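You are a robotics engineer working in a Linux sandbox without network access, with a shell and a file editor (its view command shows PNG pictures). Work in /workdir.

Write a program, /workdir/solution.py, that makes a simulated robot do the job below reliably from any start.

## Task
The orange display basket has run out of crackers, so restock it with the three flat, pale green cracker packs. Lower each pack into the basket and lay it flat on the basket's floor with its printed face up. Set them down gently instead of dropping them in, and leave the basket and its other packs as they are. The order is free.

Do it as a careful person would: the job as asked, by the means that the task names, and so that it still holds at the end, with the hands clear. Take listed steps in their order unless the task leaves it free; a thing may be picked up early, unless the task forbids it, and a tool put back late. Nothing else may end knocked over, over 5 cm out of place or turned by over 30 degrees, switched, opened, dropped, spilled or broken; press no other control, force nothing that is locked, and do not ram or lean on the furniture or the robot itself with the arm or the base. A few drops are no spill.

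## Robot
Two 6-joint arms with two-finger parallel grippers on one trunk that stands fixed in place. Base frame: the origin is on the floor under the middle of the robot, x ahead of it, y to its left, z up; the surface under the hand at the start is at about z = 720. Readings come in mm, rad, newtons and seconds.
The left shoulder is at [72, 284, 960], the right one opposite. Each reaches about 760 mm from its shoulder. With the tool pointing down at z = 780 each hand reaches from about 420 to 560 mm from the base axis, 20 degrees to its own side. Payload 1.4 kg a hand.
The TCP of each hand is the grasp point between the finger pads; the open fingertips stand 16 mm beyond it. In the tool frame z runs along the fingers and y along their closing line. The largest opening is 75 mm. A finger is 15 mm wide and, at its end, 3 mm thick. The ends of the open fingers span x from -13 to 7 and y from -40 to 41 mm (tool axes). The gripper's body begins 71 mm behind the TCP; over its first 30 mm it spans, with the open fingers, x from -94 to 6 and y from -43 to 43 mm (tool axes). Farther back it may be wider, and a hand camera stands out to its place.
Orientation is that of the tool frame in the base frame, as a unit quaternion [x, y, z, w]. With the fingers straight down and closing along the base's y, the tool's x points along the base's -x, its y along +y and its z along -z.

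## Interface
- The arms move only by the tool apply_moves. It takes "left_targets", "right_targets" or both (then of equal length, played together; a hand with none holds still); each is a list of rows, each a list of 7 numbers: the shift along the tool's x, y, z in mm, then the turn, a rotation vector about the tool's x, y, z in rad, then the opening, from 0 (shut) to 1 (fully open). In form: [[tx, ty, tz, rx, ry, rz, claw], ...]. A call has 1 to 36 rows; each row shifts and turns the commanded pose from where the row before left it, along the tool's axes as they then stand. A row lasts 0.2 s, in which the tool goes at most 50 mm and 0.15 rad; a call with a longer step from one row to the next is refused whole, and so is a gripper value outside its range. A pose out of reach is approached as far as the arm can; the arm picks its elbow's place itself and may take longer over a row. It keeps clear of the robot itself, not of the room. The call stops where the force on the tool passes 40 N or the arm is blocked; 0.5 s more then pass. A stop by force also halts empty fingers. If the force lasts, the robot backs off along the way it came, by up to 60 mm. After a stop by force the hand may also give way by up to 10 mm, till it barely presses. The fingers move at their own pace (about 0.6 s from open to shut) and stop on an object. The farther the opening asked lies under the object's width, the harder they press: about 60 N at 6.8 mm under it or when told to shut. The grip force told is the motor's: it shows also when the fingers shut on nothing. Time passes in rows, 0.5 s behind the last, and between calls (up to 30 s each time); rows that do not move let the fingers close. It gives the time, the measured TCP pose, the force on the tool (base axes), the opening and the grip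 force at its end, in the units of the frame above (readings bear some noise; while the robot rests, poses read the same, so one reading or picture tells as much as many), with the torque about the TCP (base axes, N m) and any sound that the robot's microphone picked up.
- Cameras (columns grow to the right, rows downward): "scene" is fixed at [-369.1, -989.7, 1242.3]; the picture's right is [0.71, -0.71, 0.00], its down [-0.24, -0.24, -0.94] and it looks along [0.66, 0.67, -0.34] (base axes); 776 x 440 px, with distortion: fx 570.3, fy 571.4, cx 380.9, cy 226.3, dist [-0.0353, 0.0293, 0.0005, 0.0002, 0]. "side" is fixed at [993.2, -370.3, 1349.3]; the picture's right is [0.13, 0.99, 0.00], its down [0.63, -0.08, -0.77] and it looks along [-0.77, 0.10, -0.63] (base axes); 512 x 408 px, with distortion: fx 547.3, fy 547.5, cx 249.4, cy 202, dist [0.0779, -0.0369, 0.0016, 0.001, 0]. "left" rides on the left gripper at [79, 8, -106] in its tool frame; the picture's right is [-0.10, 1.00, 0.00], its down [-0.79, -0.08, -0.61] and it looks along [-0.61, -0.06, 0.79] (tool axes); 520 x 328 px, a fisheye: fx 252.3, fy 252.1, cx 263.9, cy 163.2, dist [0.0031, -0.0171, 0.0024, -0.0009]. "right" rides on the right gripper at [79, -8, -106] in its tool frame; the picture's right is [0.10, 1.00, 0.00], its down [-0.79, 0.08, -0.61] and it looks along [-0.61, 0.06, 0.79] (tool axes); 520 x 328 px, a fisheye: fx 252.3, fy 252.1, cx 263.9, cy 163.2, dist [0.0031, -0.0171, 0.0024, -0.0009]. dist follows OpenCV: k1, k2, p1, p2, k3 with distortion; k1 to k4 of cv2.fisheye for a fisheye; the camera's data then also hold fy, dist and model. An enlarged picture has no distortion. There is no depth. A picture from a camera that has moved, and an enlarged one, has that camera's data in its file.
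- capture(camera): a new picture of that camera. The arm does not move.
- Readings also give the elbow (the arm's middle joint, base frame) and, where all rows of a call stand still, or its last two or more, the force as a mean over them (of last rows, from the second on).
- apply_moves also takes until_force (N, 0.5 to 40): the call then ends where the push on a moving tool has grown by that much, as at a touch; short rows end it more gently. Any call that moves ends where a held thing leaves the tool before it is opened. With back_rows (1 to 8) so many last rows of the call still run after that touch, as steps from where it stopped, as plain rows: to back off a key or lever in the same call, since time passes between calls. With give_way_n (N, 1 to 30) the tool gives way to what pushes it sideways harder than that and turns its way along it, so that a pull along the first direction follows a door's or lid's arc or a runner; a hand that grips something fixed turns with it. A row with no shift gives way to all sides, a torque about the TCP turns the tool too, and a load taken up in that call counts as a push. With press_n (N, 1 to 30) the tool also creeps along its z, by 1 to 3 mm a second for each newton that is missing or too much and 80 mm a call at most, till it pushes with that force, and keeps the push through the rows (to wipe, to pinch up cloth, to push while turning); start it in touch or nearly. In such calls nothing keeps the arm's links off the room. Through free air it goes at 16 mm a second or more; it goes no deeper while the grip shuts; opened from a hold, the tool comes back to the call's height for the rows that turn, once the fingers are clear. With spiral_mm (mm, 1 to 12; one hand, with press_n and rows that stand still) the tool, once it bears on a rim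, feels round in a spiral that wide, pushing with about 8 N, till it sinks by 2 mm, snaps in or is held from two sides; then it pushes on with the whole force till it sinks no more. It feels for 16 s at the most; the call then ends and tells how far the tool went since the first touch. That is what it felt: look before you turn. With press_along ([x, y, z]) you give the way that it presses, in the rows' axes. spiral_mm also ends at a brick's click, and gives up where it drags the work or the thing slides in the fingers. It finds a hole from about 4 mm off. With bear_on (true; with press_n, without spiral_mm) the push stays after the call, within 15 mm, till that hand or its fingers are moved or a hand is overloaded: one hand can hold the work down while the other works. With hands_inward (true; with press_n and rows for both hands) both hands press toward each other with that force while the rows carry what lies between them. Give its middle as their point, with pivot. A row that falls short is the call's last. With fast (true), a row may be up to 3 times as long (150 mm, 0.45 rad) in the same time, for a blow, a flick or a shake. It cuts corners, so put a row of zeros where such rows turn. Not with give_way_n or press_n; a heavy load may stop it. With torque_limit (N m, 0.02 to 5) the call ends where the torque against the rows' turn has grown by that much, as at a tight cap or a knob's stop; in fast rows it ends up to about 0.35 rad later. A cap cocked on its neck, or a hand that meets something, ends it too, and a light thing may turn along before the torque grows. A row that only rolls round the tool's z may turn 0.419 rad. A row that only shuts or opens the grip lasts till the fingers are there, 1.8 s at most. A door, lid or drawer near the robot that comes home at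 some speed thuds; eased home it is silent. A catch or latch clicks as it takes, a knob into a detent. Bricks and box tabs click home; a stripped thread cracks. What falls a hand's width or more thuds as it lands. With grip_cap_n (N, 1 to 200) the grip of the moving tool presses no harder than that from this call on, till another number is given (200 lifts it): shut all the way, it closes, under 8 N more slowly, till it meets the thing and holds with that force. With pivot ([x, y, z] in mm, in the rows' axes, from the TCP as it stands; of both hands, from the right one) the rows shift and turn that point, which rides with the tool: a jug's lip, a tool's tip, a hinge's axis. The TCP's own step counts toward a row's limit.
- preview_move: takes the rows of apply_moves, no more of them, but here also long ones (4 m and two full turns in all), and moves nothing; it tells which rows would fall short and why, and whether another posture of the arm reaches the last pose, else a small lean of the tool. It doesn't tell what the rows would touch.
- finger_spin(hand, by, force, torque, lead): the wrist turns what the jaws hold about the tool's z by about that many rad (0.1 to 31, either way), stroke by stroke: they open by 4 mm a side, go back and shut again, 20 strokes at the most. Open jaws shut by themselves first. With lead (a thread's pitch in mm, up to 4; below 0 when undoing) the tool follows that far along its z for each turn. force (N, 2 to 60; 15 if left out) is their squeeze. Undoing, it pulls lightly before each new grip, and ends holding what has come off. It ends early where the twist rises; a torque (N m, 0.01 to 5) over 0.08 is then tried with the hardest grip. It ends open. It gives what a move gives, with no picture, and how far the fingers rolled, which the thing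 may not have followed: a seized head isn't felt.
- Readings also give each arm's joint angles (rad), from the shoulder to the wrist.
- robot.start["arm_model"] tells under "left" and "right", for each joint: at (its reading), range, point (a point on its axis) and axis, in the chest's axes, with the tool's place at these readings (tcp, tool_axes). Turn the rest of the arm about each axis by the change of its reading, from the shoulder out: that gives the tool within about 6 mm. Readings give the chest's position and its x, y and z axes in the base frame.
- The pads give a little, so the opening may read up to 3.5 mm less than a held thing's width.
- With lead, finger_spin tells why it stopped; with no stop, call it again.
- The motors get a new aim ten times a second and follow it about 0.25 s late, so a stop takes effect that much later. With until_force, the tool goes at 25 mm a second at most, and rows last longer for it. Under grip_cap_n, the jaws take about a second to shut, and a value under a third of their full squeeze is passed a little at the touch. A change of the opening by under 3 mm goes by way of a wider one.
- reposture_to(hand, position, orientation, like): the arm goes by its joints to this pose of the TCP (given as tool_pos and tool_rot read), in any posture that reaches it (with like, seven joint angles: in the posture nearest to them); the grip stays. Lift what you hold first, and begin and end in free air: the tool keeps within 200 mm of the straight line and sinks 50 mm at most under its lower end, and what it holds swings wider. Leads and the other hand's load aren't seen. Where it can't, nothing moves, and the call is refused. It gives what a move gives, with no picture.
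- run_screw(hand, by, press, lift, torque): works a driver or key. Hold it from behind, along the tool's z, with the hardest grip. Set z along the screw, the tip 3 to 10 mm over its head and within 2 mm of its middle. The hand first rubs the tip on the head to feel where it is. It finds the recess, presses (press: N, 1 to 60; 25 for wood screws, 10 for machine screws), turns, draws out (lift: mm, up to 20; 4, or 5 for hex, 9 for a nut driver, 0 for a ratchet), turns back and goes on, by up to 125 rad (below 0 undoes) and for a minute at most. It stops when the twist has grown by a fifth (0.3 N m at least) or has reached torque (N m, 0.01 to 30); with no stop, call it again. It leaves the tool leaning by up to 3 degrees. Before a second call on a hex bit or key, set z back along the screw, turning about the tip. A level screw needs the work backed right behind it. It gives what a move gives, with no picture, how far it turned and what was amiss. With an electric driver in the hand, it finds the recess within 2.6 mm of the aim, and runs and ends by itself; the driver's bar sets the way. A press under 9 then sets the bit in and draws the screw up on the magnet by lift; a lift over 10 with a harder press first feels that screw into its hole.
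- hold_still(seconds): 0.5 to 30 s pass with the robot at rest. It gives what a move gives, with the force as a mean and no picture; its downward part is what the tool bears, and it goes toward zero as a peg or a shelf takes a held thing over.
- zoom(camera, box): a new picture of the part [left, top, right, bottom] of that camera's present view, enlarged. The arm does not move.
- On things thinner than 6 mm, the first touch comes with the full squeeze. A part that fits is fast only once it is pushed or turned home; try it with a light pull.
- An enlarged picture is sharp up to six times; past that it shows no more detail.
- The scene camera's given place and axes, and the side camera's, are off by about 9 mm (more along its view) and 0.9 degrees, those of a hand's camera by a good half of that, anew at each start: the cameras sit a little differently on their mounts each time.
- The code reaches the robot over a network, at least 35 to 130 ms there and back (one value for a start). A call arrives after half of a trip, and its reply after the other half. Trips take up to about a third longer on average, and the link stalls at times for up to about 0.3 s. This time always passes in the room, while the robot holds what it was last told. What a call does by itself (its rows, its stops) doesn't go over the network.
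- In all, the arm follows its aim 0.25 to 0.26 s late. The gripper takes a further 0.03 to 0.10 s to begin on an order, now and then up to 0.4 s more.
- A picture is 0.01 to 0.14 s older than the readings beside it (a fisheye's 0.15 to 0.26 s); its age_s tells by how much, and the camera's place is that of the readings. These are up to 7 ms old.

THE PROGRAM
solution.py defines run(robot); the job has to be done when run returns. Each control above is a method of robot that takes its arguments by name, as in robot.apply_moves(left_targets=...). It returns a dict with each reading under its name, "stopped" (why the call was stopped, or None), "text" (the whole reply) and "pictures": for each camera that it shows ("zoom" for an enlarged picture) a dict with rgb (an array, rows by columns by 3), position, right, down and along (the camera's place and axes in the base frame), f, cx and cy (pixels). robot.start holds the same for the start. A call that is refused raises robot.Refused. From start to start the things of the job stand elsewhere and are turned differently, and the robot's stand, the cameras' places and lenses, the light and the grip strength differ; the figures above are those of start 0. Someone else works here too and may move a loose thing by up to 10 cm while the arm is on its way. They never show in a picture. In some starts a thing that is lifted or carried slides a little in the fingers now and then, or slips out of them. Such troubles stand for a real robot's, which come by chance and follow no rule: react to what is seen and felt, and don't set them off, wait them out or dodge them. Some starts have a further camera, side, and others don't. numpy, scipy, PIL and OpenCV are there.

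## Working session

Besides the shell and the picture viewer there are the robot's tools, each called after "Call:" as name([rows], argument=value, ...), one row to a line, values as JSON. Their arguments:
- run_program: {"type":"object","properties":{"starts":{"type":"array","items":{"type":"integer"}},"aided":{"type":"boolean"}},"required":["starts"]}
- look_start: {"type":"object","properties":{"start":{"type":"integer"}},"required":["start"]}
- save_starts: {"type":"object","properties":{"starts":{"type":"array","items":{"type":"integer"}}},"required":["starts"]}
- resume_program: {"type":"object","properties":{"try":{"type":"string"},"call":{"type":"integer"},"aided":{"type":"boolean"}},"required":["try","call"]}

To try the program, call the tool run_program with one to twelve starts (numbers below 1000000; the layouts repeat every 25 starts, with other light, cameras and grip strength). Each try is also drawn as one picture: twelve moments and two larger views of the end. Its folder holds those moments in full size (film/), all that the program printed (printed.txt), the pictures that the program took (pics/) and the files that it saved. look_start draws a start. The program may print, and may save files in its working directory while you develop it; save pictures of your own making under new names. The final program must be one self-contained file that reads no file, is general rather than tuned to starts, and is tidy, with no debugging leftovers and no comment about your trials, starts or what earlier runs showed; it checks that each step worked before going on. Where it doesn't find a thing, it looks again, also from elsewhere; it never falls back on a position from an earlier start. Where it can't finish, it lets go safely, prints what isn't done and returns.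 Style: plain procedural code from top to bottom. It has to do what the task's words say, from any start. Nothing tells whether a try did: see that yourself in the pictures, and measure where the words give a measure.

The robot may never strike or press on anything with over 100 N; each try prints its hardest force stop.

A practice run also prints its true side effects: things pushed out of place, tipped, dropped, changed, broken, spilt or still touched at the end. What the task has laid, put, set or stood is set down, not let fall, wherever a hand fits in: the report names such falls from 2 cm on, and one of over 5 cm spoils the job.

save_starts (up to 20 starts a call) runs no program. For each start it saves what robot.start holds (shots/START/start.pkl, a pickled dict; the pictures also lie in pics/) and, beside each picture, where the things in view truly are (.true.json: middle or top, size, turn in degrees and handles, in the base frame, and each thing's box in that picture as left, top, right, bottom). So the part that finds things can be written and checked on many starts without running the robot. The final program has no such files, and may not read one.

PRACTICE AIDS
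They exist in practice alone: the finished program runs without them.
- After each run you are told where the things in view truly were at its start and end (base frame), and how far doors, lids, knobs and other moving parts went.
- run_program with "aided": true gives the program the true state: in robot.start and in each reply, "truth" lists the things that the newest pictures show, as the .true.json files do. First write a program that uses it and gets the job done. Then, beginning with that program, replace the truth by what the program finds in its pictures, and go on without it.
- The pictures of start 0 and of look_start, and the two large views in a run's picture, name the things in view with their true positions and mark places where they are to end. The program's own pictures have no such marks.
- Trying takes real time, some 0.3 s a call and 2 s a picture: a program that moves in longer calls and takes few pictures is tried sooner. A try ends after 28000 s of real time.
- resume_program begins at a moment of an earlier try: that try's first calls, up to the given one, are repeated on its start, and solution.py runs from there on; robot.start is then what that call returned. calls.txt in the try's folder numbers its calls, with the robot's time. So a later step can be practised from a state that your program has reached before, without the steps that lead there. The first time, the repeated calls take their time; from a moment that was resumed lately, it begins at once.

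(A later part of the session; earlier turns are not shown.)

```bash
cd /workdir && cat src/p3_planning.py src/p4_motion.py
```

```text
# ---------------------------------------------------------------- planning

def arm_sizes(start, side):
    """Link lengths and joint zeros of an arm, whose second to fourth joints bend in one plane."""
    model = start["arm_model"][side]
    points, axes, angles = np.array(model["point"]), np.array(model["axis"]), model["at"]
    tool = np.array(model["tool_axes"])
    out = np.cross(axes[1], UP)
    wrist = points[5] + axes[5] * ((points[6] - points[5]) @ axes[5])
    links = np.array([points[3] - points[1], points[4] - points[3], wrist - points[4]])
    slopes = [np.arctan2(link[2], link @ out) for link in (links[0], links[1], tool[2])]
    ranges = np.array(model["range"])[[0, 1, 3, 4, 5, 6]]
    ranges[3, 1] = min(ranges[3, 1], WRIST_PITCH)
    return {"base": np.array([*points[0][:2], points[1][2]]) + start["chest position"],
            "offset": (points[1] - points[0]) @ out, "lengths": np.linalg.norm(links, axis=1),
            "wrist": tool @ (wrist - model["tcp"]), "range": ranges,
            "zeros": np.array([angles[1], angles[3], angles[4]]) + np.diff([0, *slopes])}


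def arm_plane(sizes, tcps, axes):
    """For each TCP: the arm's outward direction, the last link's slope and normal, and the span of the two long links."""
    wrists = tcps + axes @ sizes["wrist"] - sizes["base"]
    out = unit(wrists * [1, 1, 0])
    slope = np.arctan2(axes[2, 2], out @ axes[:, 2])[..., None]
    span = wrists - sizes["lengths"][2] * (np.cos(slope) * out + np.sin(slope) * UP) - sizes["offset"] * out
    return out, slope, np.cos(slope) * UP - np.sin(slope) * out, span


def within_reach(sizes, tcps, axes, spare=0.1):
    """Which of the TCPs the arm reaches with these tool axes, with some travel to spare in every joint."""
    upper, fore, _ = sizes["lengths"]
    out, slope, normal, span = arm_plane(sizes, tcps, axes)
    length = np.linalg.norm(span, axis=1)
    bend = np.arccos(np.clip((length ** 2 - upper ** 2 - fore ** 2) / (2 * upper * fore), -1, 1))
    lift = np.arcsin(span[:, 2] / length) + np.arctan2(fore * np.sin(bend), upper + fore * np.cos(bend))
    bends = sizes["zeros"] + np.column_stack([-lift, bend, lift - bend - slope[:, 0]])
    angles = np.column_stack([np.arctan2(out[:, 1], out[:, 0]), bends, np.arccos(np.cross(UP, out) @ axes[:, 2]),
                              np.arctan2(normal @ axes[:, 1], -normal @ axes[:, 0])])
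    travel = np.minimum(angles - sizes["range"][:, 0], sizes["range"][:, 1] - angles).min(axis=1)
    return (travel > spare) & (bend > 0.2 + 2 * spare)


def pulled_in(sizes, tcps, axes):
    """The TCPs, each lowered if it is high and drawn toward the shoulder, as far as that brings it within reach."""
    drawn = np.array(tcps, float, ndmin=2)
    inward = -arm_plane(sizes, drawn, axes)[0]
    beyond = np.ones(len(drawn), bool)
    for _ in range(60):
        beyond[beyond] = ~within_reach(sizes, drawn[beyond], axes, spare=0.03)
        if not beyond.any():
            break
        drawn[beyond] += 4 * np.where(drawn[:, 2:] > CARRY_Z + 22, -UP, inward)[beyond]
    return np.where(beyond[:, None], tcps, drawn).reshape(np.shape(tcps))


def basket_tops():
    """Points on the basket's walls and lip."""
    foot, outward, heights = basket_foot(3)
    rim = foot + heights * (UP + BASKET_FLARE * outward)
    shares = np.linspace(0, 1, 9)[:, None, None]
    return np.vstack([*(foot + shares * (rim - foot)), *(rim + shares * BASKET_LIP * outward)])


def room_over(tops):
    """A grid of distances to the nearest obstacle, each of which reaches from its top point down to the table."""
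    heights = np.full(ROOM_CELLS[:2], -1.0)
    cells = np.clip(np.int32(np.round((tops - ROOM_CORNER) / ROOM_CELL)), 0, ROOM_CELLS - 1)
    np.maximum.at(heights, (cells[:, 0], cells[:, 1]), cells[:, 2])
    return distance_transform_edt(np.arange(ROOM_CELLS[2]) > heights[..., None]) * ROOM_CELL


def room_at(room, points):
    return map_coordinates(room, np.moveaxis((points - ROOM_CORNER) / ROOM_CELL, -1, 0), order=1, mode="nearest")


def hand_clearance(sizes, room, tcps, axes):
    """The least gap to the obstacles while the hand comes down to each TCP; negative where it can't."""
    balls = hand_balls()
    gaps = np.where(within_reach(sizes, tcps, axes), 99.0, -99.0)
    for height in (0, 50, 100, 150):
        clear = gaps > 0
        way = pulled_in(sizes, tcps[clear] + UP * height, axes)
        motors = way + axes @ sizes["wrist"] + WRIST_MOTOR[0] * arm_plane(sizes, way, axes)[2]
        centres = np.concatenate([way[:, None] + balls[:, :3] @ axes.T, motors[:, None]], axis=1)
        gaps[clear] = np.minimum(gaps[clear], np.min(room_at(room, centres) - [*balls[:, 3], WRIST_MOTOR[1]], axis=1))
    return gaps


def grip_point(places, axes, ahead=0.0):
    """The TCP at which the fingertips stand level with a pack's underside, so far ahead of its middle."""
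    forward = np.cross(axes[:, 1], UP)
    lowest = (TIP_OUTLINE @ axes[2]).min()
    return places[..., :3] + ahead * forward - axes @ TIP_OUTLINE.mean(axis=0) * [1, 1, 0] - UP * lowest


def pack_gaps(places, others):
    """The gap between each of the first packs and each of the others."""
    def one_way(a, b):
        shift, yaw = b[None, :, :2] - a[:, None, :2], a[:, None, 3]
        along = np.abs(shift[..., 0] * np.cos(yaw) + shift[..., 1] * np.sin(yaw))
        across = np.abs(shift[..., 1] * np.cos(yaw) - shift[..., 0] * np.sin(yaw))
        cos, sin = np.abs(np.cos(b[:, 3] - yaw)), np.abs(np.sin(b[:, 3] - yaw))
        return np.maximum(along - PACK_HALF[0] * (1 + cos) - PACK_HALF[1] * sin,
                          across - PACK_HALF[1] * (1 + cos) - PACK_HALF[0] * sin)

    return np.maximum(one_way(places, others), one_way(others, places).T)


def free_slots(sizes, room, basket):
    """Ways to lay a pack on the basket's floor: rows of its place, the hand's lean and the least gap."""
    found = []
    for quarter in range(4):
        half = FLOOR_HALF - PACK_HALF[::(-1) ** quarter] - 6
        local = grid(np.linspace(-half[0], half[0], 45), np.linspace(-half[1], half[1], 25), [FLOOR_Z - TABLE_Z])
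        heading = basket[3] + quarter * np.pi / 2
        places = np.column_stack([to_base(basket, local), np.full(len(local), heading)])
        outline = along_loop(PACK_HULL[[0, 1, 3, 2]], 16)[0] @ yawed(heading).T
        pack_gap = room_at(room, places[:, None, :3] + outline).min(axis=1)
        places, pack_gap = places[pack_gap > 0], pack_gap[pack_gap > 0]
        for lean in LEANS:
            axes = hand_axes(heading, lean)
            gap = np.minimum(pack_gap, hand_clearance(sizes, room, grip_point(places, axes), axes))
            found.append(np.column_stack([places, np.full(len(places), lean), gap])[gap > 0])
    return np.vstack(found)


def best_slots(slots, laid, count):
    """Slots that leave about the most room for count more packs in all: one for each lean, the best first."""
    worth = slots[:, 5] - 8 * np.abs(slots[:, 4] - 0.15)
    beside = pack_gaps(slots, laid).min(axis=1, initial=99)
    found, least = {}, 2
    for margin in range(30, 0, -1):
        if margin < least:
            break
        spacing = 7 + 0.65 * margin
        fit = slots[(worth > margin) & (beside > spacing)]
        _, first, which = np.unique(np.round(fit[:, :2]) @ [1, 1j], return_index=True, return_inverse=True)
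        apart = np.float32(pack_gaps(fit[first], fit[first]) > spacing)
        ways = [np.eye(len(first)), apart, apart @ apart * apart][count - 1].sum(axis=1)[which]
        for slot in fit[np.argsort(-ways * fit[:, 5])][:np.count_nonzero(ways)]:
            found.setdefault(slot[4], slot)
            least = max(least, 0.8 * margin)
    return list(found.values())


def outside_packs(points, packs):
    """How far each point lies outside the nearest of the packs, seen from above."""
    gaps = [np.max(np.abs(to_local(pack, points)[..., :2]) - PACK_HALF, axis=-1) for pack in packs]
    return np.min([np.full(np.shape(points)[:-1], 99.0), *gaps], axis=0)


def can_grip(sizes, room, places, others, lean, margin):
    """Whether there is room to grip a pack at each of the places, whose yaw is the hand's heading."""
    axes = hand_axes(places[0, 3], lean)
    fingers = places[:, None, :3] + grid([-12, 0, 14], [-42, 42], [0]) @ yawed(places[0, 3]).T
    return ((hand_clearance(sizes, room, grip_point(places, axes), axes) > margin)
            & (outside_packs(fingers, others).min(axis=1) > 5))


def both_ways(place):
    """A pack's place with either end taken as its front."""
    return [np.array([*place[:3], nearest_yaw(place[3], like)]) for like in (-np.pi / 2, np.pi / 2)]


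def plan_grip(sizes, room, pack, others, lean, margin):
    """The pack's place, with the yaw at which the hand can grip it; None if there is none."""
    ways = [way for way in both_ways(pack) if can_grip(sizes, room, way[None], others, lean, margin)[0]]
    return min(ways, key=lambda way: abs(way[3]), default=None)


def useful_shifts(sizes, room, pack, others, lean, margin):
    """Straight, unhindered shifts after which a pack can be gripped, the shortest first."""
    shifts = grid(np.arange(-300, 101, 15), np.arange(-180, 121, 15), [0], [0])
    shifts = shifts[np.argsort(np.linalg.norm(shifts, axis=1))][1:]
    shifts = shifts[np.all((pack + shifts)[:, :2] >= np.minimum(pack[:2], SAFE_CORNER), axis=1)]
    least_gaps = np.minimum(pack_gaps(pack[None], others) - 2, 6)
    for share in np.linspace(0, 1, 9):
        shifts = shifts[np.all(pack_gaps(pack + share * shifts, others) >= least_gaps, axis=1)]
    if not len(shifts):
        return shifts[:, :3]
    errors = np.array([[0, 0, 0, 0], [30, 0, 0, 0], [0, 15, 0, 0], [-10, -10, 0, 0]])
    good = [[can_grip(sizes, room, way + shifts + error, others, lean, margin) for error in errors]
            for way in both_ways(pack)]
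    return shifts[np.all(good, axis=1).any(axis=0), :3]


def plan_slide(sizes, room, pack, others, lean, margin):
    """How to slide a pack to where it can be gripped: heading, lean, fingertips' offset and shift; or None."""
    shifts = useful_shifts(sizes, room, pack, others, lean, margin)
    bearing = np.arctan2(*(pack[:2] - sizes["base"][:2])[::-1])
    for (tip_lean, ahead), swing in itertools.product(SLIDE_HOLDS, (0, 0.3, -0.3, 0.7, -0.7, 1.1, 1.5)):
        axes = hand_axes(bearing + swing, tip_lean)
        press = grip_point(pack, axes, ahead) + UP * PACK_THICK
        free = shifts
        for share in (0, 0.3, 0.6, 1):
            free = free[hand_clearance(sizes, room, press + share * free, axes) > margin]
        if len(free):
            return bearing + swing, tip_lean, ahead, free[0]
    return None


def plan_step(sizes, room, slots, packs, caution):
    """The next thing to do: a grip with the slot that it suits, else a slide; None if there is neither."""
    choices = [(pack, np.delete(packs, i, axis=0)) for i, pack in enumerate(packs)]
    for margin in (32 + caution, 24, 16):
        for slot, (pack, others) in itertools.product(slots, choices):
            grip = plan_grip(sizes, room, pack, others, slot[4], margin)
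            if grip is not None:
                return {"pack": grip, "slot": slot}
        for (pack, others), slot in itertools.product(choices, sorted(slots, key=lambda slot: -slot[4])[:3]):
            slide = plan_slide(sizes, room, pack, others, slot[4], margin)
            if slide:
                return {"pack": pack, "slide": slide}
    return None


# ---------------------------------------------------------------- moving and looking

def take_hand(robot, side):
    """The state of one hand: where it is (tcp, axes), where it is told to be (aim, aim_axes) and its grip."""
    hand = {"robot": robot, "side": side, "sizes": arm_sizes(robot.start, side), "aim_known": True, "caution": 0.0,
            "claw": 1.0, "held": [], "gains": np.ones(3), "mount_shift": np.zeros(3)}
    read(hand, robot.start)
    hand["aim"], hand["aim_axes"] = hand["tcp"], hand["axes"]
    hand["lens"] = view_in_frame(dict(robot.start["pictures"][side], tcp=hand["tcp"]), hand["tcp"], hand["axes"])
    return hand


def read(hand, reply):
    hand["tcp"] = np.array(reply[hand["side"] + "_tool_pos"], float)
    hand["axes"] = Rotation.from_quat(reply[hand["side"] + "_tool_rot"]).as_matrix()
    hand["width"] = reply[hand["side"] + "_width"]
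    hand["joints"] = reply[hand["side"] + "_joint angles"]


def follow(hand, poses, step=35.0, rest=1, **options):
    """Lead the aim through poses, pairs of TCP and axes. Tells whether the arm went without being stopped."""
    rows = []
    for tcp, axes in poses:
        shift, spin = tcp - hand["aim"], turn_vector(hand["aim_axes"].T @ axes)
        count = int(max(np.linalg.norm(shift) / step, np.linalg.norm(spin) / 0.14)) + 1
        for row in range(count):
            now = hand["aim_axes"] @ turn(spin * row / count)
            rows.append(np.concatenate([shift @ now / count, spin / count, [hand["claw"]]]).tolist())
        hand["aim"], hand["aim_axes"] = tcp, axes
    rows += [[0.0] * 6 + [hand["claw"]]] * rest
    for first in range(0, len(rows), 36):
        reply = hand["robot"].apply_moves(**{hand["side"] + "_targets": rows[first:first + 36]}, **options)
        read(hand, reply)
        if reply["stopped"] or "out of reach" in reply["text"]:
            print("The arm didn't get to its aim:", reply["stopped"] or "it is out of reach")
            if reply["stopped"] or np.linalg.norm(hand["aim"] - hand["tcp"]) > 25:
                hand["aim"], hand["aim_axes"] = hand["tcp"], hand["axes"]
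            hand["aim_known"] = False
            return False
    return True


def renew_aim(hand):
    """A move that was cut short leaves the aim unsure: in free air, set it to the measured pose."""
    tcp, axes = pulled_in(hand["sizes"], hand["tcp"], hand["axes"]), hand["axes"]
    try:
        read(hand, hand["robot"].reposture_to(hand=hand["side"], position=tcp.tolist(), like=list(hand["joints"]),
                                              orientation=Rotation.from_matrix(axes).as_quat().tolist()))
        hand.update(aim=tcp, aim_axes=axes, aim_known=True)
    except hand["robot"].Refused as refusal:
        print("The aim can't be set anew here:", refusal)


def set_claw(hand, opening):
    hand["claw"] = opening / OPENING
    follow(hand, [], rest=2, grip_cap_n=GRIP_FORCE)


def rise(hand, height, step=25.0):
    """Go up to that height, as straight as the arm's reach allows."""
    heights = np.linspace(hand["aim"][2], max(height, hand["aim"][2]), 5)[1:]
    way = pulled_in(hand["sizes"], grid(hand["aim"][:1], hand["aim"][1:2], heights), hand["aim_axes"])
    return follow(hand, [(tcp, hand["aim_axes"]) for tcp in way], step)


def travel(hand, tcp, axes):
    """Go to a pose above the basket's rim, turning the hand by way of straight ahead."""
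    if hand["aim"][2] < CARRY_Z - 1 and not rise(hand, CARRY_Z):
        return False
    if not hand["aim_known"]:
        renew_aim(hand)
    swing = heading_of(axes) - heading_of(hand["aim_axes"])
    bow = turn_vector((yawed(swing) @ hand["aim_axes"]).T @ axes)
    count = int(max(np.linalg.norm(tcp - hand["aim"]) / 30, (abs(swing) + np.linalg.norm(bow)) / 0.13)) + 1
    poses = []
    for share in np.linspace(0, 1, count + 1)[1:]:
        between = yawed(swing * share) @ hand["aim_axes"] @ turn(bow * share)
        poses.append((pulled_in(hand["sizes"], hand["aim"] + (tcp - hand["aim"]) * share, between), between))
    return follow(hand, poses, rest=2)


def sink(hand, tcp, axes):
    """Come down to a pose in stages. Tells whether nothing was in the way.

    The aim moves by as much as the measured TCP is off, which makes up for the joints' sag and friction.
    """
    for height in np.linspace(hand["tcp"][2], tcp[2], int(abs(hand["tcp"][2] - tcp[2]) / 35) + 2)[1:]:
        shift = np.minimum(pulled_in(hand["sizes"], [*tcp[:2], height], axes) - hand["tcp"], [np.inf, np.inf, 0])
        went = follow(hand, [(hand["aim"] + shift, axes)], step=20)
        lag = hand["tcp"] - hand["aim"]
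        if not went or lag[2] > 26 or np.linalg.norm(lag) > 50:
            dbg('    BLOCKED', hand['tcp'], hand['tcp'] - hand['aim'])
            return False
        dbg('    sink', hand['tcp'] - tcp, hand['tcp'] - hand['aim'])
    return True


def touch_down(hand, ground, axes):
    """Lower the TCP in small steps toward ground until the hand bears lightly on something near that height."""
    heights = [hand["tcp"][2] - ground[2]]
    while len(heights) < 25 and heights[-1] > -20:
        sinking = len(heights) == 1 or heights[-2] - heights[-1] > 1.5
        drift = (ground - hand["tcp"]) * [0.7, 0.7, 0] * sinking
        if not follow(hand, [(hand["aim"] + drift - 3.5 * UP, axes)], rest=0):
            return False
        heights.append(hand["tcp"][2] - ground[2])
        dbg('    td', (hand["tcp"] - ground) @ yawed(heading_of(axes)), hand["tcp"] - hand["aim"])
        bearing = hand["tcp"][2] - hand["aim"][2] > (12.5 if heights[-1] < 8 else 16)
        if bearing and len(heights) > 3 and np.ptp(heights[-4:]) < 2.6:
            return abs(heights[-1]) < 20
    return False


def lift_off(hand):
    """Draw the fingertips straight up, against the sideways jump of the joints as they reverse."""
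    start, axes = hand["tcp"], hand["aim_axes"]
    outward = arm_plane(hand["sizes"], start, axes)[0]
    unloaded = np.array([*hand["aim"][:2], start[2] - 3])
    follow(hand, [(unloaded, axes), (unloaded + 6 * outward + 10 * UP, axes)], step=6, rest=0)
    dbg('    up', (hand["tcp"] - start) @ yawed(heading_of(hand['axes'])))
    for _ in range(6):
        follow(hand, [(hand["aim"] + (start - hand["tcp"]) * [0.7, 0.7, 0] + 7 * UP, axes)], rest=0)
        dbg('    up', (hand["tcp"] - start) @ yawed(heading_of(hand['axes'])))
        if hand["tcp"][2] > start[2] + PACK_THICK:
            break


def enlarged(hand, middle, size):
    """An enlarged picture of a square part of the hand camera's view."""
    room = np.array(hand["lens"]["rgb"].shape[1::-1])
    size = int(min(size, *room))
    left, top = np.int32(np.clip(np.subtract(middle, size / 2), 0, room - size)).tolist()
    return hand["robot"].zoom(camera=hand["side"], box=[left, top, left + size, top + size])["pictures"]["zoom"]


def look(hand):
    return make_view(hand["robot"].capture(camera=hand["side"])["pictures"][hand["side"]], hand)


def look_closely(hand, place, half):
    """A view of just the rectangle round a place, which is sharper and better exposed than the whole."""
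    corners = to_base(place, grid([-half[0], half[0]], [-half[1], half[1]], [0]))
    pixels = project(hand["lens"], (corners - hand["tcp"]) @ hand["axes"] - hand["mount_shift"])
    pixels = np.clip(pixels, 0, hand["lens"]["rgb"].shape[1::-1])
    picture = enlarged(hand, (pixels.min(axis=0) + pixels.max(axis=0)) / 2, max(np.ptp(pixels, axis=0).max(), 80))
    halved = {key: picture[key] / 2 - shift for key, shift in [("f", 0), ("cx", 0.25), ("cy", 0.25)]}
    halved["rgb"] = cv2.resize(picture["rgb"], None, fx=0.5, fy=0.5, interpolation=cv2.INTER_AREA)
    return make_view(dict(picture, **halved), hand)
```

```bash
cd /workdir && cat src/p5_job.py
```

```text
# ---------------------------------------------------------------- surveying

def look_from(hand, x, y, z, heading, lean):
    travel(hand, np.array([x, y, z], float), hand_axes(heading, lean))
    return look(hand)


def calibrate(hand):
    """Learn the camera's colour cast from the table, and how it sits on the hand from the fingertips."""
    pictures = []
    for pose in TABLE_VIEWS:
        look_from(hand, *pose)
        pictures.append(enlarged(hand, (hand["lens"]["cx"], 0), 0.84 * hand["lens"]["f"]))
        shift = mount_shift_from(pictures, hand["tcp"], hand["axes"])
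        if len(pictures) > 1 and shift is not None:
            hand["gains"], hand["mount_shift"] = np.median([table_gains(each["rgb"]) for each in pictures], axis=0), shift
            keep('cal', (hand['gains'], shift)); dbg('cal', np.ravel([table_gains(each["rgb"]) for each in pictures]) * 100, shift)
            return True
    return False


def view_basket(hand, basket, heading):
    """Look down into the basket from one side. Gives the view and the basket's fit, if it is there."""
    x, y, _ = basket[:3] + yawed(heading) @ [-90, 0, 0]
    view = look_from(hand, x, y, CARRY_Z + 20, heading, 0.0)
    return view, fit_basket(view, basket)


def in_basket_frame(view, fit):
    tilt = turn(fit["tilt"])
    return view_in_frame(view, view["tcp"] + tilt @ (fit["place"][:3] - view["tcp"]), tilt @ yawed(fit["place"][3]))


def survey_basket(hand):
    """The basket's place, and views and cracker packs in its frame; None if it isn't to be seen."""
    for pose in BASKET_VIEWS:
        first = find_basket(look_from(hand, *pose))
        places, views, packs = [], [], []
        for heading in (1.3, 0.0, -1.0) if first else ():
            view, fit = view_basket(hand, first["place"], heading)
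            dbg('  sight', fit and (fit['place'][:3], np.degrees(fit['place'][3:]), np.degrees(fit['tilt'][:2]), np.array([fit['seen'], fit['matched'], fit['overlap']]) * 100))
            if fit:
                places.append([*fit["place"][:2], TABLE_Z, fit["place"][3]])
                views.append(in_basket_frame(view, fit))
                floor = with_bleached_packs(in_basket_frame(look_closely(hand, fit["place"], BASKET_HALF + 25), fit))
                keep('floorview', floor)
                packs += find_packs(floor, -BASKET_HALF, BASKET_HALF, FLOOR_Z - TABLE_Z, height_doubt=4, tilt_doubt=0.01)
        if len(views) > 1:
            dbg('  inside', [(p['place'][:3], round(p['place'][3], 2), round(p['matched'], 2), round(float(p['pale']), 2)) for p in packs])
            keep('views', views)
            return np.mean(places, axis=0), views, mean_places(packs)
    return None


def sort_out(inside, set_places):
    """Part the packs in the basket into those that lie as they were set down and those that don't."""
    laid, strays = [], list(inside)
    for place in set_places:
        strays.sort(key=lambda pack: distance(pack, place))
        if strays and distance(strays[0], place) < 35:
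            if np.all(pack_gaps(strays[0][None], np.reshape(laid, (-1, 4))) > -10):
                laid.append(strays.pop(0))
    return laid, strays


def survey_table(hand, basket, wanted):
    """Places of the packs outside the basket, nearest first. Looks from elsewhere while some are missing."""
    packs = []
    for pose in TABLE_VIEWS:
        views = [look_from(hand, *pose), look_closely(hand, np.array([pose[0] + 120, pose[1], TABLE_Z, 0]), (200, 150))]
        for rough in distinct([fit for view in views for fit in find_packs(view, (150, -800), (820, 300), TABLE_Z)]):
            sight_line = to_local(basket, np.linspace(rough["place"][:3], views[0]["position"], 20)[:8])
            if np.all(np.any(np.abs(sight_line[:, :2]) > BASKET_HALF, axis=1)):
                fit = find_pack_near(hand, rough["place"])
                dbg('  table', rough['place'][:3], round(rough['matched'], 2), fit and (fit['place'][:3], np.degrees(fit['tilt'][:2]), round(fit['matched'], 2), round(float(fit['pale']), 2)))
                packs = distinct(packs + [fit] * bool(fit))
        if sum(fit["matched"] > 0.65 for fit in packs) >= wanted:
            break
    keep('table', packs)
    return np.reshape(sorted([*fit["place"][:2], TABLE_Z, fit["place"][3]] for fit in packs), (-1, 4))


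def find_pack_near(hand, place):
    """The fit of the pack that lies within 40 mm of a place, from a close look; or None."""
    fits = find_packs(look_closely(hand, place, PACK_HALF + 35), place - 120, place + 120, place[2])
    for fit in fits:
        if distance(fit["place"], place) < 40:
            fit["place"][3] = nearest_yaw(fit["place"][3], place[3])
            return fit
    return None


def find_slots(sizes, basket, views, laid, count):
    """The room round the basket's parts and its stock, and the best slots for the next pack, if there are any."""
    for packs, glare_reach in [(count, 80), (count, 0), (1, 0)]:
        room = room_over(to_base(basket, np.vstack([basket_tops(), find_stock(views, glare_reach)])))
        slots = best_slots(free_slots(sizes, room, basket), places_in_base(basket, laid), packs)
        keep('stock', find_stock(views, glare_reach))
        if slots and (slots[0][5] > 8 or not glare_reach):
            break
    return room, slots


# ---------------------------------------------------------------- handling packs

def home_in(hand, place, pose_for, heights):
    """Come down over a pack, finding it anew at each height. Gives its last fit, or None if it is gone."""
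    fit = {"place": place, "tilt": np.zeros(3)}
    tcp, axes = pose_for(fit)
    if not travel(hand, np.array([*tcp[:2], CARRY_Z]), axes):
        return None
    for height in heights:
        if not sink(hand, tcp + UP * height, axes):
            hand["caution"] += 6
            return None
        fit = find_pack_near(hand, fit["place"])
        dbg('  home', height, fit and (fit['place'][:3], np.degrees(fit['place'][3:]), np.degrees(fit['tilt'][:2]), round(float(fit['matched']), 2), (pose_for(fit)[0] - hand['tcp']) @ yawed(heading_of(axes))))
        if not fit or distance(fit["place"], place) > 30 or abs(fit["place"][3] - place[3]) > 0.3:
            return None
        tcp, axes = pose_for(fit)
    return fit


def slide(hand, place, heading, lean, ahead, shift):
    """Set the fingertips on a pack and draw it over the table."""
    def pose_for(fit):
        axes = hand_axes(heading, lean)
        return grip_point(fit["place"], axes, ahead) + UP * PACK_THICK, turn(fit["tilt"]) @ axes

    fit = home_in(hand, place, pose_for, np.geomspace(np.interp(lean, [0.3, 0.65], [100, 42]), 18, 3))
    if fit:
        tcp, axes = pose_for(fit)
        set_claw(hand, SLIDE_OPENING)
        if touch_down(hand, tcp, axes):
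            follow(hand, [(hand["aim"] + shift + 8 * unit(shift), axes)], step=12)
            dbg('    slide', hand['tcp'] - tcp, hand['tcp'] - hand['aim'])
        lift_off(hand)
        set_claw(hand, OPENING)


def holding(hand):
    return hand["claw"] == 0 and abs(hand["width"] - 2 * PACK_HALF[1] + 1.5) < 4.5


def pick(hand, place, lean):
    """Grip a pack across its middle and raise it a little. Gives the hand's pose at the grip, or None."""
    def pose_for(fit):
        axes = hand_axes(fit["place"][3], lean)
        return grip_point(fit["place"], axes), turn(fit["tilt"]) @ axes

    fit = home_in(hand, place, pose_for, np.geomspace(np.interp(lean, [0.3, 0.5], [110, 75]), 29, 3))
    if not fit:
        return None
    tcp, axes = pose_for(fit)
    down = touch_down(hand, tcp, axes)
    fit = fit_pack(look_closely(hand, fit["place"], PACK_HALF + 20), fit["place"], share=0.3)
    dbg('  down', down, fit and ((pose_for(fit)[0] - hand["tcp"]) @ yawed(heading_of(axes)), np.degrees(turn_vector(hand['axes'].T @ pose_for(fit)[1]))))
    if down and fit and np.all(np.abs((pose_for(fit)[0] - hand["tcp"]) @ yawed(heading_of(axes))) < [7, 5, 7]):
        set_claw(hand, 0)
        dbg('  grip', hand['width'])
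        if not holding(hand):
            set_claw(hand, OPENING)
    tcp = hand["tcp"]
    lift_off(hand)
    return (tcp, axes) if holding(hand) else None


def hold_is_true(hand, lean):
    """Whether the pack is still in the fingers, and sits there as it was gripped."""
    if not holding(hand):
        return False
    offset = grip_point(np.zeros(3), hand_axes(0, lean))
    level = hand["axes"] @ hand_axes(0, lean).T
    middle = hand["tcp"] - level @ offset
    hand["held"] = []
    view = look_closely(hand, np.array([*middle, heading_of(hand["axes"])]), PACK_HALF + 20)
    fit = fit_pack(view_in_frame(view, middle, level), np.zeros(4), share=0.3, tilt_doubt=0.15)
    dbg('  hold', hand['width'], fit and (fit['place'][:3], np.degrees(fit['place'][3:]), np.degrees(fit['tilt'][:2]), round(float(fit['matched']), 2)))
    hand["held"] = [(PACK_HULL * 1.1 - offset) @ hand_axes(0, lean)]
    return bool(fit) and np.all(np.abs(fit["place"]) < [12, 5, 7, 0.15]) and np.linalg.norm(fit["tilt"]) < 0.25


def let_go(hand):
    set_claw(hand, OPENING)
    hand["held"] = []


def set_down(hand, tcp, axes, at_any_touch=False):
    """Lower the held pack until it bears on the ground under that pose, then let go. Tells whether it did."""
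    if hand["tcp"][2] > tcp[2] + 35 and not sink(hand, tcp + UP * 25, axes) and not at_any_touch:
        return False
    down = (touch_down(hand, tcp, axes) or at_any_touch) and holding(hand)
    dbg('  floor', down, hand['tcp'] - tcp)
    if down:
        follow(hand, [(hand["aim"] + 4 * UP, axes)], rest=0)
        let_go(hand)
    lift_off(hand)
    return down


def basket_has_stayed(hand, basket):
    """Check the basket's place from where the hand is, and in doubt from over its middle."""
    def agrees(fit):
        dbg('  basket', fit and ((fit['place'] - basket)[:3], np.degrees((fit['place'] - basket)[3:]), np.degrees(fit['tilt'][:2]), np.array([fit['seen'], fit['matched'], fit['overlap']]) * 100))
        keep('laybasket', fit)
        return bool(fit) and distance(fit["place"], basket) < 18 and abs(fit["place"][3] - basket[3]) < 0.1

    return agrees(fit_basket(look(hand), basket)) or agrees(view_basket(hand, basket, 0.0)[1])


def lay(hand, source, basket, slot):
    """Lay the held pack in a slot on the basket's floor; in trouble, put it back. Tells whether it was laid."""
    lean = slot[4]
    axes = hand_axes(slot[3], lean)
    tcp = grip_point(slot, axes)
    above = np.array([*tcp[:2], CARRY_Z])
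    if (rise(hand, CARRY_Z) and hold_is_true(hand, lean)
            and travel(hand, above, axes) and basket_has_stayed(hand, basket)
            and travel(hand, above, axes) and hold_is_true(hand, lean) and set_down(hand, tcp, axes)):
        keep('laid', (basket, slot))
        return True
    if holding(hand):
        print("The pack can't be laid as planned, so it goes back to where it was.")
        if distance(hand["tcp"], source[0]) > 30:
            travel(hand, np.array([*source[0][:2], CARRY_Z]), source[1])
        set_down(hand, *source, at_any_touch=True)
    let_go(hand)
    return False


# ---------------------------------------------------------------- the job

def restock(hand):
    """Lay the packs in the basket one by one. Gives what isn't done, or None."""
    if not calibrate(hand):
        return "the hand's camera doesn't show the fingertips clearly, so no pack was moved"
    survey, laid = None, []
    for _ in range(24):
        if not survey:
            survey = survey_basket(hand)
            if not survey:
                return "the basket isn't to be seen"
            basket, views, inside = survey
            unseen = [place for place in laid if all(distance(place, pack) > 35 for pack in inside)]
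            laid, strays = sort_out(inside, laid)
            laid += unseen[len(strays):]
            missing = PACK_COUNT - len(laid)
            dbg('basket', basket, 'laid', np.ravel(laid), 'strays', np.ravel(strays), 'unseen', len(unseen))
            keep('survey', (basket, laid))
            if not missing:
                return None
            room, slots = find_slots(hand["sizes"], basket, views, laid, missing)
            if not slots:
                return f"the basket's floor has no room within reach for {missing} more"
        packs = places_in_base(basket, strays) if strays else survey_table(hand, basket, missing)
        if not len(packs):
            return f"{missing} of the packs can't be found"
        step = plan_step(hand["sizes"], room, slots, packs, hand["caution"])
        dbg('step', step, step and 'slot' in step and to_local(basket, step['slot'][:3]))
        if not step:
            return f"{len(packs)} of the packs can't be reached"
        if "slide" in step:
            slide(hand, step["pack"], *step["slide"])
            continue
        slot = step["slot"]
        source = pick(hand, step["pack"], slot[4])
        if source:
            survey = None
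            if lay(hand, source, basket, slot):
                laid.append(np.array([*to_local(basket, slot[:3]), slot[3] - basket[3]]))
    return "not all packs could be laid in the basket"


def run(robot):
    left = take_hand(robot, "left")
    rise(left, LEFT_REST[2])
    travel(left, LEFT_REST, hand_axes(0))
    hand = take_hand(robot, "right")
    undone = restock(hand)
    look_from(hand, *TABLE_VIEWS[0])
    print(f"Not done: {undone}." if undone else "All three cracker packs lie on the basket's floor.")
```

```bash
cd /workdir && cat src/p2_vision.py; cat dev/ts.py; cat dev/lay.py; ls dev; ls | head -50
```

```text
# ---------------------------------------------------------------- pictures

def project(view, points):
    """Pixels at which points of the base frame show."""
    local = (np.asarray(points) - view["position"]) @ np.array([view["right"], view["down"], view["along"]]).T
    if view.get("model") == "fisheye":
        radius = np.maximum(np.hypot(local[..., 0], local[..., 1]), 1e-9)
        angle = np.minimum(np.arctan2(radius, local[..., 2]), 1.5)
        scale = angle * np.polyval([*view["dist"][::-1], 1.0], angle ** 2) / radius
    else:
        scale = 1 / np.maximum(local[..., 2], 1.0)
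    return local[..., :2] * scale[..., None] * [view["f"], view.get("fy", view["f"])] + [view["cx"], view["cy"]]


def sample(image, pixels):
    return map_coordinates(image, [pixels[..., 1], pixels[..., 0]], order=1, output=np.float32)


def in_sight(view, pixels):
    return sample(view["clear"], pixels) > 0.99


def disc(size):
    return cv2.getStructuringElement(cv2.MORPH_ELLIPSE, (size, size))


def ramp(values, zero, one):
    return np.clip((values - zero) / (one - zero), 0, 1)


def table_gains(rgb):
    """Gains that make the table, the largest pale surface in the picture, a neutral grey."""
    colours = rgb.reshape(-1, 3).astype(float)
    high, low = colours.max(axis=1), colours.min(axis=1)
    pale = (high > 0.7 * np.percentile(high, 85)) & (high < 252) & (low > 0.7 * high)
    if pale.sum() < 500:
        return np.ones(3)
    tint = np.median(colours[pale] / colours[pale, 1:2], axis=0)
    return tint.max() / tint


def make_view(picture, hand):
    """A hand picture with balanced colours, its true place on the hand and a mask of what the hand leaves clear."""
    tcp, axes = hand["tcp"], hand["axes"]
    view = dict(picture, tcp=tcp, position=picture["position"] + axes @ hand["mount_shift"])
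    ceiling = np.where(picture["rgb"].max(axis=2, keepdims=True) < 250, np.inf, 255)  # glare stays white
    view["colour"] = cv2.GaussianBlur(np.float32(np.minimum(picture["rgb"] * hand["gains"], ceiling)), (0, 0), 0.8)
    clear = np.ones(picture["rgb"].shape[:2], np.uint8)
    if view.get("model") == "fisheye":
        rows, columns = np.indices(clear.shape)
        clear[np.hypot(columns - view["cx"], rows - view["cy"]) > 1.02 * view["f"]] = 0
    for solid in [*finger_solids(hand["width"]), *hand["held"]]:
        cv2.fillConvexPoly(clear, cv2.convexHull(np.int32(project(view, tcp + solid @ axes.T))), 0)
    view["clear"] = cv2.erode(clear, disc(7))
    red, green, blue = cv2.split(view["colour"])
    over_red, over_blue = (green - red) / (green + 10), (green - blue) / (green + 10)
    view["green"] = (ramp(np.minimum(over_red, 0.02 + 1.4 * over_blue), 0.01, 0.12)
                     * ramp(np.maximum(over_red, over_blue), 0.55, 0.4) * ramp(green, 35, 60))
    return view


def warm_colours(view):
    """How much each pixel is the yellow orange of the basket, and how much a red orange."""
    red, green, blue = cv2.split(view["colour"])
    hue = (green - blue) / np.maximum(red - blue, 1)
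    strong = ramp((red - blue) / (red + 10), 0.3, 0.7) * ramp(red, 35, 65)
    return strong * ramp(hue, 0.44, 0.52) * ramp(hue, 1.15, 1.05), strong * ramp(hue, 0.47, 0.41)


def solid_orange(view):
    return cv2.morphologyEx(warm_colours(view)[0], cv2.MORPH_OPEN, disc(7))


def view_in_frame(view, origin, axes):
    """The same view, told in a frame with that origin and those axes."""
    points = {key: (view[key] - origin) @ axes for key in ("tcp", "position")}
    return dict(view, **points, **{key: view[key] @ axes for key in ("right", "down", "along")})


def with_bleached_packs(view):
    """On the basket's mesh, a solid white patch is part of a pack in sunlight. The view is in the basket's frame."""
    white = np.float32(view["rgb"].min(axis=2) > max(0.8 * view["rgb"].max(), 140))
    size = int(11 * view["f"] / (-view["position"] @ view["along"])) * 2 + 1
    solid = cv2.morphologyEx(cv2.morphologyEx(np.maximum(white, view["green"]), cv2.MORPH_OPEN, disc(3)), cv2.MORPH_OPEN, disc(size))
    return dict(view, green=np.maximum(view["green"], solid))


def mount_shift_from(pictures, tcp, axes):
    """How far the camera sits off its given place (tool axes), or None if the open fingertips aren't clear.

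    The pictures are enlarged ones from different places, so that only the fingers are dark in all of them.
    """
    picture = pictures[-1]
    light = cv2.GaussianBlur(np.float32(np.max([each["rgb"] for each in pictures], axis=(0, 3))), (0, 0), 0.8)
    rays = []
    for corner in TIP_CORNERS:
        left, top = np.int32(project(picture, tcp + axes @ corner)) - 50
        window = light[top:top + 150, left:left + 100]
        finger, behind = np.percentile(window[-50:], 15), np.median(window[:50])
        dark = cv2.morphologyEx(np.uint8(window < 0.55 * finger + 0.45 * behind), cv2.MORPH_OPEN, disc(3))
        labels = cv2.connectedComponents(dark)[1]
        rows, columns = np.nonzero(labels == np.bincount(labels[-1], dark[-1]).argmax())
        if rows.min() == 0 or np.ptp(columns[rows <= rows.min() + 8]) > 24:
            return None
        column, row = left + columns[rows <= rows.min() + 2].mean(), top + rows.min() - 0.5
        ray = (picture["along"] * picture["f"] + picture["right"] * (column - picture["cx"])
               + picture["down"] * (row - picture["cy"]))
        rays.append(unit(ray @ axes))
    across = [np.eye(3) - np.outer(ray, ray) for ray in rays]
    eye = np.linalg.solve(sum(across), sum(a @ corner for a, corner in zip(across, TIP_CORNERS)))
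    shift = eye - (picture["position"] - tcp) @ axes
    misses = np.linalg.norm(across[0] @ (eye - TIP_CORNERS[0]))
    return shift if misses < 1.2 and np.linalg.norm(shift) < 25 else None


# ---------------------------------------------------------------- finding things

def shown_at(view, place, tilt, points):
    """Pixels of a thing's own points, when it seems tilted about the TCP by that turn."""
    return project(view, (to_base(place, points) - view["tcp"]) @ turn(tilt).T + view["tcp"])


def edge_normals(at, further, outside):
    normals = unit(further - at)[:, ::-1] * [1, -1]
    return normals * np.sign(np.sum(normals * (outside - at), axis=1, keepdims=True))


def fit_shape(view, image, edges_of, guess, reaches, height_doubt=6.0, tilt_doubt=0.04):
    """Pull a shape's edges onto the steps in image, searching as many mm to each side as reaches lists.

    Gives the place, the tilt (a turn about the TCP by which the thing seems off level; for a level
    thing it is the error of the hand's reading), and the shares of the edges that are seen and matched.
    """
    def pixels(state, points):
        return shown_at(view, state[:4], [*state[4:], 0], points)

    prior = np.array([*guess[:4], 0.0, 0.0])
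    doubt = np.array([40, 40, height_doubt, 0.4, tilt_doubt, tilt_doubt])
    state = prior
    for reach in reaches:
        eye = to_local(state, (view["position"] - view["tcp"]) @ turn([*state[4:], 0]) + view["tcp"])
        points, tangents, outward = edges_of(eye, lambda local: pixels(state, local))
        at = pixels(state, points)
        normals = edge_normals(at, pixels(state, points + tangents), pixels(state, points + outward))
        scale = view["f"] / np.median(np.linalg.norm(points - eye, axis=1))
        span = max(reach * scale, 3.0)
        offsets = np.arange(-span, span + 0.1, 0.25)
        probes = at[:, None] + offsets[:, None] * normals[:, None]
        before, after = probes - 2 * normals[:, None], probes + 2 * normals[:, None]
        steps = (sample(image, before) - sample(image, after)) * in_sight(view, before) * in_sight(view, after)
        best = np.argmax(steps * (1 - 0.4 * (offsets / span) ** 2), axis=1)
        strength = steps[np.arange(len(at)), best]
        weights = np.maximum(steps - 0.6 * strength[:, None], 0) * (np.abs(offsets - offsets[best, None]) < 4) + 1e-9
        found = at + normals * (weights @ offsets / weights.sum(axis=1))[:, None]
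        seen = in_sight(view, at - 3 * normals) & in_sight(view, at + 3 * normals)
        used = seen & (strength > 0.25)
        noise = max(0.15 * span, 0.8)

        def misses(change):
            return np.sum((pixels(prior + change * doubt, points) - found) * normals, axis=1)[used] / noise

        def cost(change):
            miss = misses(change)
            return np.concatenate([0.6 * np.sign(miss) * np.sqrt(np.log1p(miss ** 2)), change])

        change = least_squares(cost, (state - prior) / doubt, method="lm", max_nfev=150).x
        state = prior + change * doubt
    matched = np.sum(np.abs(misses(change)) < 2)
    return {"place": state[:4], "tilt": np.array([*state[4:], 0.0]), "seen": seen.mean(), "matched": matched / len(at)}


def fit_pack(view, guess, share=0.4, **doubts):
    """The pack near guess, or None if the picture doesn't bear out that share of its outline."""
    fit = fit_shape(view, view["green"], lambda eye, _: pack_edges(eye), guess, (14, 8, 4, 3), **doubts)
    face = shown_at(view, fit["place"], fit["tilt"], grid(range(-40, 41, 4), range(-28, 29, 4), [PACK_THICK]))
    red, green, _ = [np.median(sample(plane, face)) for plane in cv2.split(view["colour"])]
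    pale = red >= 0.7 * green
    fit['pale'] = red / (green + 1e-6)  # DEV
    return fit if pale and fit["matched"] > share * max(1, 1.5 * fit["seen"]) else None


def find_packs(view, low, high, level, **doubts):
    """All packs that the view shows lying flat between two corners, at about that height."""
    cell = 4.0
    xs, ys = np.meshgrid(np.arange(low[0], high[0], cell), np.arange(low[1], high[1], cell))
    pixels = project(view, np.stack([xs, ys, np.full_like(xs, level + 8)], axis=-1))
    green = sample(view["green"], pixels) * in_sight(view, pixels)
    reach = np.arange(-20, 21) * cell
    around = grid(reach, reach, [0])[:, [1, 0, 2]]
    yaws = np.radians(np.arange(0, 180, 10))
    scores = []
    for yaw in yaws:
        outside = np.max(np.abs((around @ yawed(yaw))[:, :2]) - PACK_HALF, axis=1).reshape(len(reach), -1)
        inside, ring = (outside < 0) * (1.0 + (outside > -12)), (outside > 3) & (outside < 15)
        scores.append(cv2.filter2D(green, -1, np.float32(inside / inside.sum() - ring / ring.sum())))
    score, which = np.max(scores, axis=0), np.argmax(scores, axis=0)
    packs = []
    for _ in range(8):
        peak = np.unravel_index(score.argmax(), score.shape)
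        if score[peak] < 0.3:
            break
        score[np.hypot(xs - xs[peak], ys - ys[peak]) < 58] = 0
        guesses = [[xs[peak], ys[peak], level, yaws[which[peak]] + extra] for extra in (0, np.pi / 2)]
        fits = [fit_pack(view, guess, **doubts) for guess in guesses]
        packs += sorted(filter(None, fits), key=lambda fit: -fit["matched"])[:1]
    return distinct(packs)


def distinct(packs):
    """Keep the best sighting of each pack."""
    kept = []
    for pack in sorted(packs, key=lambda fit: -fit["matched"]):
        if all(distance(pack["place"], other["place"]) > 50 for other in kept):
            kept.append(pack)
    return kept


def mean_places(packs):
    """The place of each pack, as the mean of its sightings."""
    places = []
    for best in distinct(packs):
        sightings = [fit["place"][:3] for fit in packs if distance(fit["place"], best["place"]) < 25]
        places.append(np.array([*np.mean(sightings, axis=0), best["place"][3]]))
    return places


def fit_basket(view, guess):
    """The basket near guess, or None if the picture doesn't bear it out."""
    orange = solid_orange(view)
    patches = basket_patches()
    points, tangents, outward = basket_edges()

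    def drawn(pixels):
        solid = np.zeros_like(view["clear"])
        for patch in np.int32(np.round(pixels(patches))):
            cv2.fillConvexPoly(solid, patch, 1)
        return solid

    def open_edges(_, pixels):
        solid, at = drawn(pixels), pixels(points)
        normals = edge_normals(at, pixels(points + tangents), pixels(points + outward))
        is_open = sample(solid, at + 4 * normals) + sample(solid, at + 9 * normals) < 0.5
        return points[is_open], tangents[is_open], outward[is_open]

    fit = fit_shape(view, orange, open_edges, [*guess[:2], TABLE_Z, guess[3]], (30, 22, 14, 9, 7))
    solid = drawn(lambda local: shown_at(view, fit["place"], fit["tilt"], local)) * view["clear"]
    fit["overlap"] = np.sum(solid * orange) / (np.sum(np.maximum(solid, orange * view["clear"])) + 1)
    return fit if fit["overlap"] > 0.4 and fit["matched"] > max(0.1, 0.4 * fit["seen"]) else None


def find_basket(view):
    """Search the whole table for the basket's lip, then fit the likeliest places."""
    orange = cv2.GaussianBlur(solid_orange(view) * view["clear"], (0, 0), 7)
    foot, outward, heights = basket_foot(36)
    lip = foot + heights * (UP + BASKET_FLARE * outward) + outward * BASKET_LIP / 2
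    rings = np.stack([lip, lip + 45 * outward, foot * 0.7])
    centres = grid(np.arange(300, 720, 20), np.arange(-360, 260, 20), [TABLE_Z])
    guesses = []
    for yaw in np.radians(np.arange(0, 360, 6)):
        on, beyond, within = sample(orange, project(view, centres[:, None, None] + rings @ yawed(yaw).T)).sum(axis=2).T
        score = on - beyond - 0.5 * within
        guesses.append((score.max(), [*centres[score.argmax()], yaw]))
    peaks = [guess for i, guess in enumerate(guesses) if guesses[i - 1][0] <= guess[0] >= guesses[(i + 1) % len(guesses)][0]]
    fits = [fit_basket(view, place) for _, place in sorted(peaks, reverse=True)[:6]]
    return max(filter(None, fits), key=lambda fit: fit["overlap"], default=None)


def stock_signs(view, points):
    """For each point: whether it is in sight, and whether it shows red, lilac, a cool grey or glare."""
    pixels = project(view, points)
    planes = [*cv2.split(view["colour"]), view["rgb"][..., 1]]
    red, green, blue, light = [cv2.GaussianBlur(sample(plane, pixels), (0, 0), 1.5) for plane in planes]
    glare = light > max(0.88 * planes[-1].max(), 190)
    is_red = (red - blue > 0.45 * red) & (green - blue < 0.5 * (red - blue))
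    signs = np.array([np.ones_like(glare), is_red, (blue > green) & ~glare, blue > 0.9 * green - 1, glare])
    return signs & in_sight(view, pixels)


def large_blobs(mask):
    _, labels, blobs, _ = cv2.connectedComponentsWithStats(cv2.dilate(mask, disc(17)))
    return mask * (blobs[labels, cv2.CC_STAT_AREA] > 2500)


def find_stock(views, glare_reach):
    """Top points of the red and the lilac packs in the basket, from views in the basket's frame.

    Sunlight bleaches them, so glare that adjoins them counts as more of them, for up to glare_reach.
    """
    xs, ys = np.meshgrid(np.arange(-184.0, 185, 2), np.arange(-146.0, 147, 2))
    red_tops, lilac_tops, feet = [
        np.stack([stock_signs(view, np.stack([xs, ys, np.full_like(xs, height - 3)], axis=-1))
                  for view in views], axis=1) for height in (*STOCK_HEIGHTS, 25)]
    standing = ~feet[0] | feet[1:].any(axis=0)

    def shown(signs, seen, share, size):
        mask = cv2.morphologyEx(np.uint8(np.sum(signs & standing, axis=0) > share * seen.sum(axis=0)), cv2.MORPH_CLOSE, disc(3))
        return cv2.morphologyEx(mask, cv2.MORPH_OPEN, disc(size))

    red, lilac = shown(red_tops[1], red_tops[0], 0.3, 7), shown(lilac_tops[2], lilac_tops[0], 0.3, 3)
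    beside = distance_transform_edt(large_blobs(red) == 0, 2) < glare_reach
    lilac |= shown(lilac_tops[2] | lilac_tops[4], lilac_tops[0], 0.6, 3) & beside
    lilac = cv2.dilate(lilac, np.ones((1, 11), np.uint8))  # their thin sealed ends hardly show
    taken = cv2.morphologyEx(large_blobs(red | lilac), cv2.MORPH_CLOSE, np.ones((31, 1), np.uint8)) > 0
    return np.column_stack([xs[taken], ys[taken], np.take(STOCK_HEIGHTS, lilac[taken])])
from tp import *
import sys
sizes=arm_sizes(pickle.load(open('../shots/0/start.pkl','rb')),'right')
if len(sys.argv)>3: sizes['range'][3,1]=np.radians(float(sys.argv[3]))
rng=np.random.default_rng(int(sys.argv[1])); mover=int(sys.argv[2])
for s in STARTS:
    TP,TB=truth(s); t=time.time(); TB=TB+rng.normal(0,1,4)*[4,4,0,.04]
    room=room_over(to_base(TB,np.vstack([basket_tops(),true_stock()+[4,0,0]])))
    slots=free_slots(sizes,room,TB); packs=np.array(sorted(map(list,TP))); laid=np.zeros((0,4)); o=''; tm=0
    moved=False
    for it in range(12):
        if not len(packs): break
        t=time.time()
        seen=packs+rng.normal(0,1,4)*[5,5,0,.03]
        B=best_slots(slots,laid,len(packs)); st=plan_step(sizes,room,B,seen,0); tm=max(tm,time.time()-t)
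        if st is None: o+=f' NONE slots {len(B)} {packs[:,[0,1,3]].ravel()}'; break
        i=np.argmin([distance(p,st['pack']) for p in packs])
        if mover and not moved and rng.random()<.5:
            for _ in range(100):
                a=rng.random()*6.28; q=packs[i]+np.array([np.cos(a),np.sin(a),0,0])*rng.uniform(50,100)
                outl=to_base(q,PACK_HULL)
                if q[0]>335 and np.hypot(q[0]-72,q[1]+284)<650 and pack_gaps(q[None],np.delete(packs,i,0)).min(initial=9)>5 and room_at(room,outl).min()>0: packs[i]=q; moved=True; o+=' MOVE'; break
            continue
        if 'slot' in st:
            sl=st['slot']; laid=np.vstack([laid,sl[:4]+rng.normal(0,1,4)*[4,4,0,.03]]); packs=np.delete(packs,i,0); o+=f" G{sl[4]}/{sl[5]:.0f}"
        else:
            h,l,a,sh=st['slide']; packs[i,:3]+=sh; o+=f" S{l}"
    print(s,o,f'{tm:.1f}s')
from tv import *
def things(s):
    T={}
    for f in glob.glob(f'/workdir/shots/{s}/pics/*.true.json'):
        for t in json.load(open(f))['things']: T[(t['name'],tuple(t.get('centre',t.get('top'))))]=t
    return list(T.values())
STARTS=[s if s!=2 else 27 for s in range(25)]
if __name__=='__main__':
  for s in STARTS:
    TP,TB=truth(s); T=things(s)
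    o=' '.join(f"({p[0]:.0f},{p[1]:.0f},{np.degrees(nearest_yaw(p[3],0)):.0f})" for p in sorted(TP,key=lambda p:p[0]))
    oth=' '.join(f"{t['name'][:6]}{tuple(int(v) for v in t['centre'][:2])}" for t in T if 'centre' in t and t['name'] in('spray bottle','kitchen scale'))
    print(s,f"B({TB[0]:.0f},{TB[1]:.0f},{np.degrees(TB[3]):.0f})",o,oth)
  print(sorted({(t['name'],tuple(t.get('size',()))) for s in STARTS for t in things(s)}))
D.npy
a.png
acc.py
b.png
bk.pkl
bk.py
bk2.py
col.py
dl.sh
e1.py
e2.py
e3.py
e4.py
e5.py
e6.py
e7.py
ed.py
explib.py
hm.py
ik.py
lay.py
lg.py
lib.py
lib2.py
loc.py
logwrap.py
m1.png
m2.png
mk.sh
mont.py
s0.png
show.py
sight.pkl
sight2.pkl
sm.py
sol_017.py
src_v1
summ.py
t1.py
t10.py
t11.py
t12.py
t13.py
t14.py
t15.py
t2.py
t3.py
t4.py
t5.py
t6.py
t7.py
t8.py
t9.py
tds.py
tile.py
tp.py
ts.py
ts2.py
tv.py
v1.py
dev
pics
runs
shots
solution.py
src
start0
```

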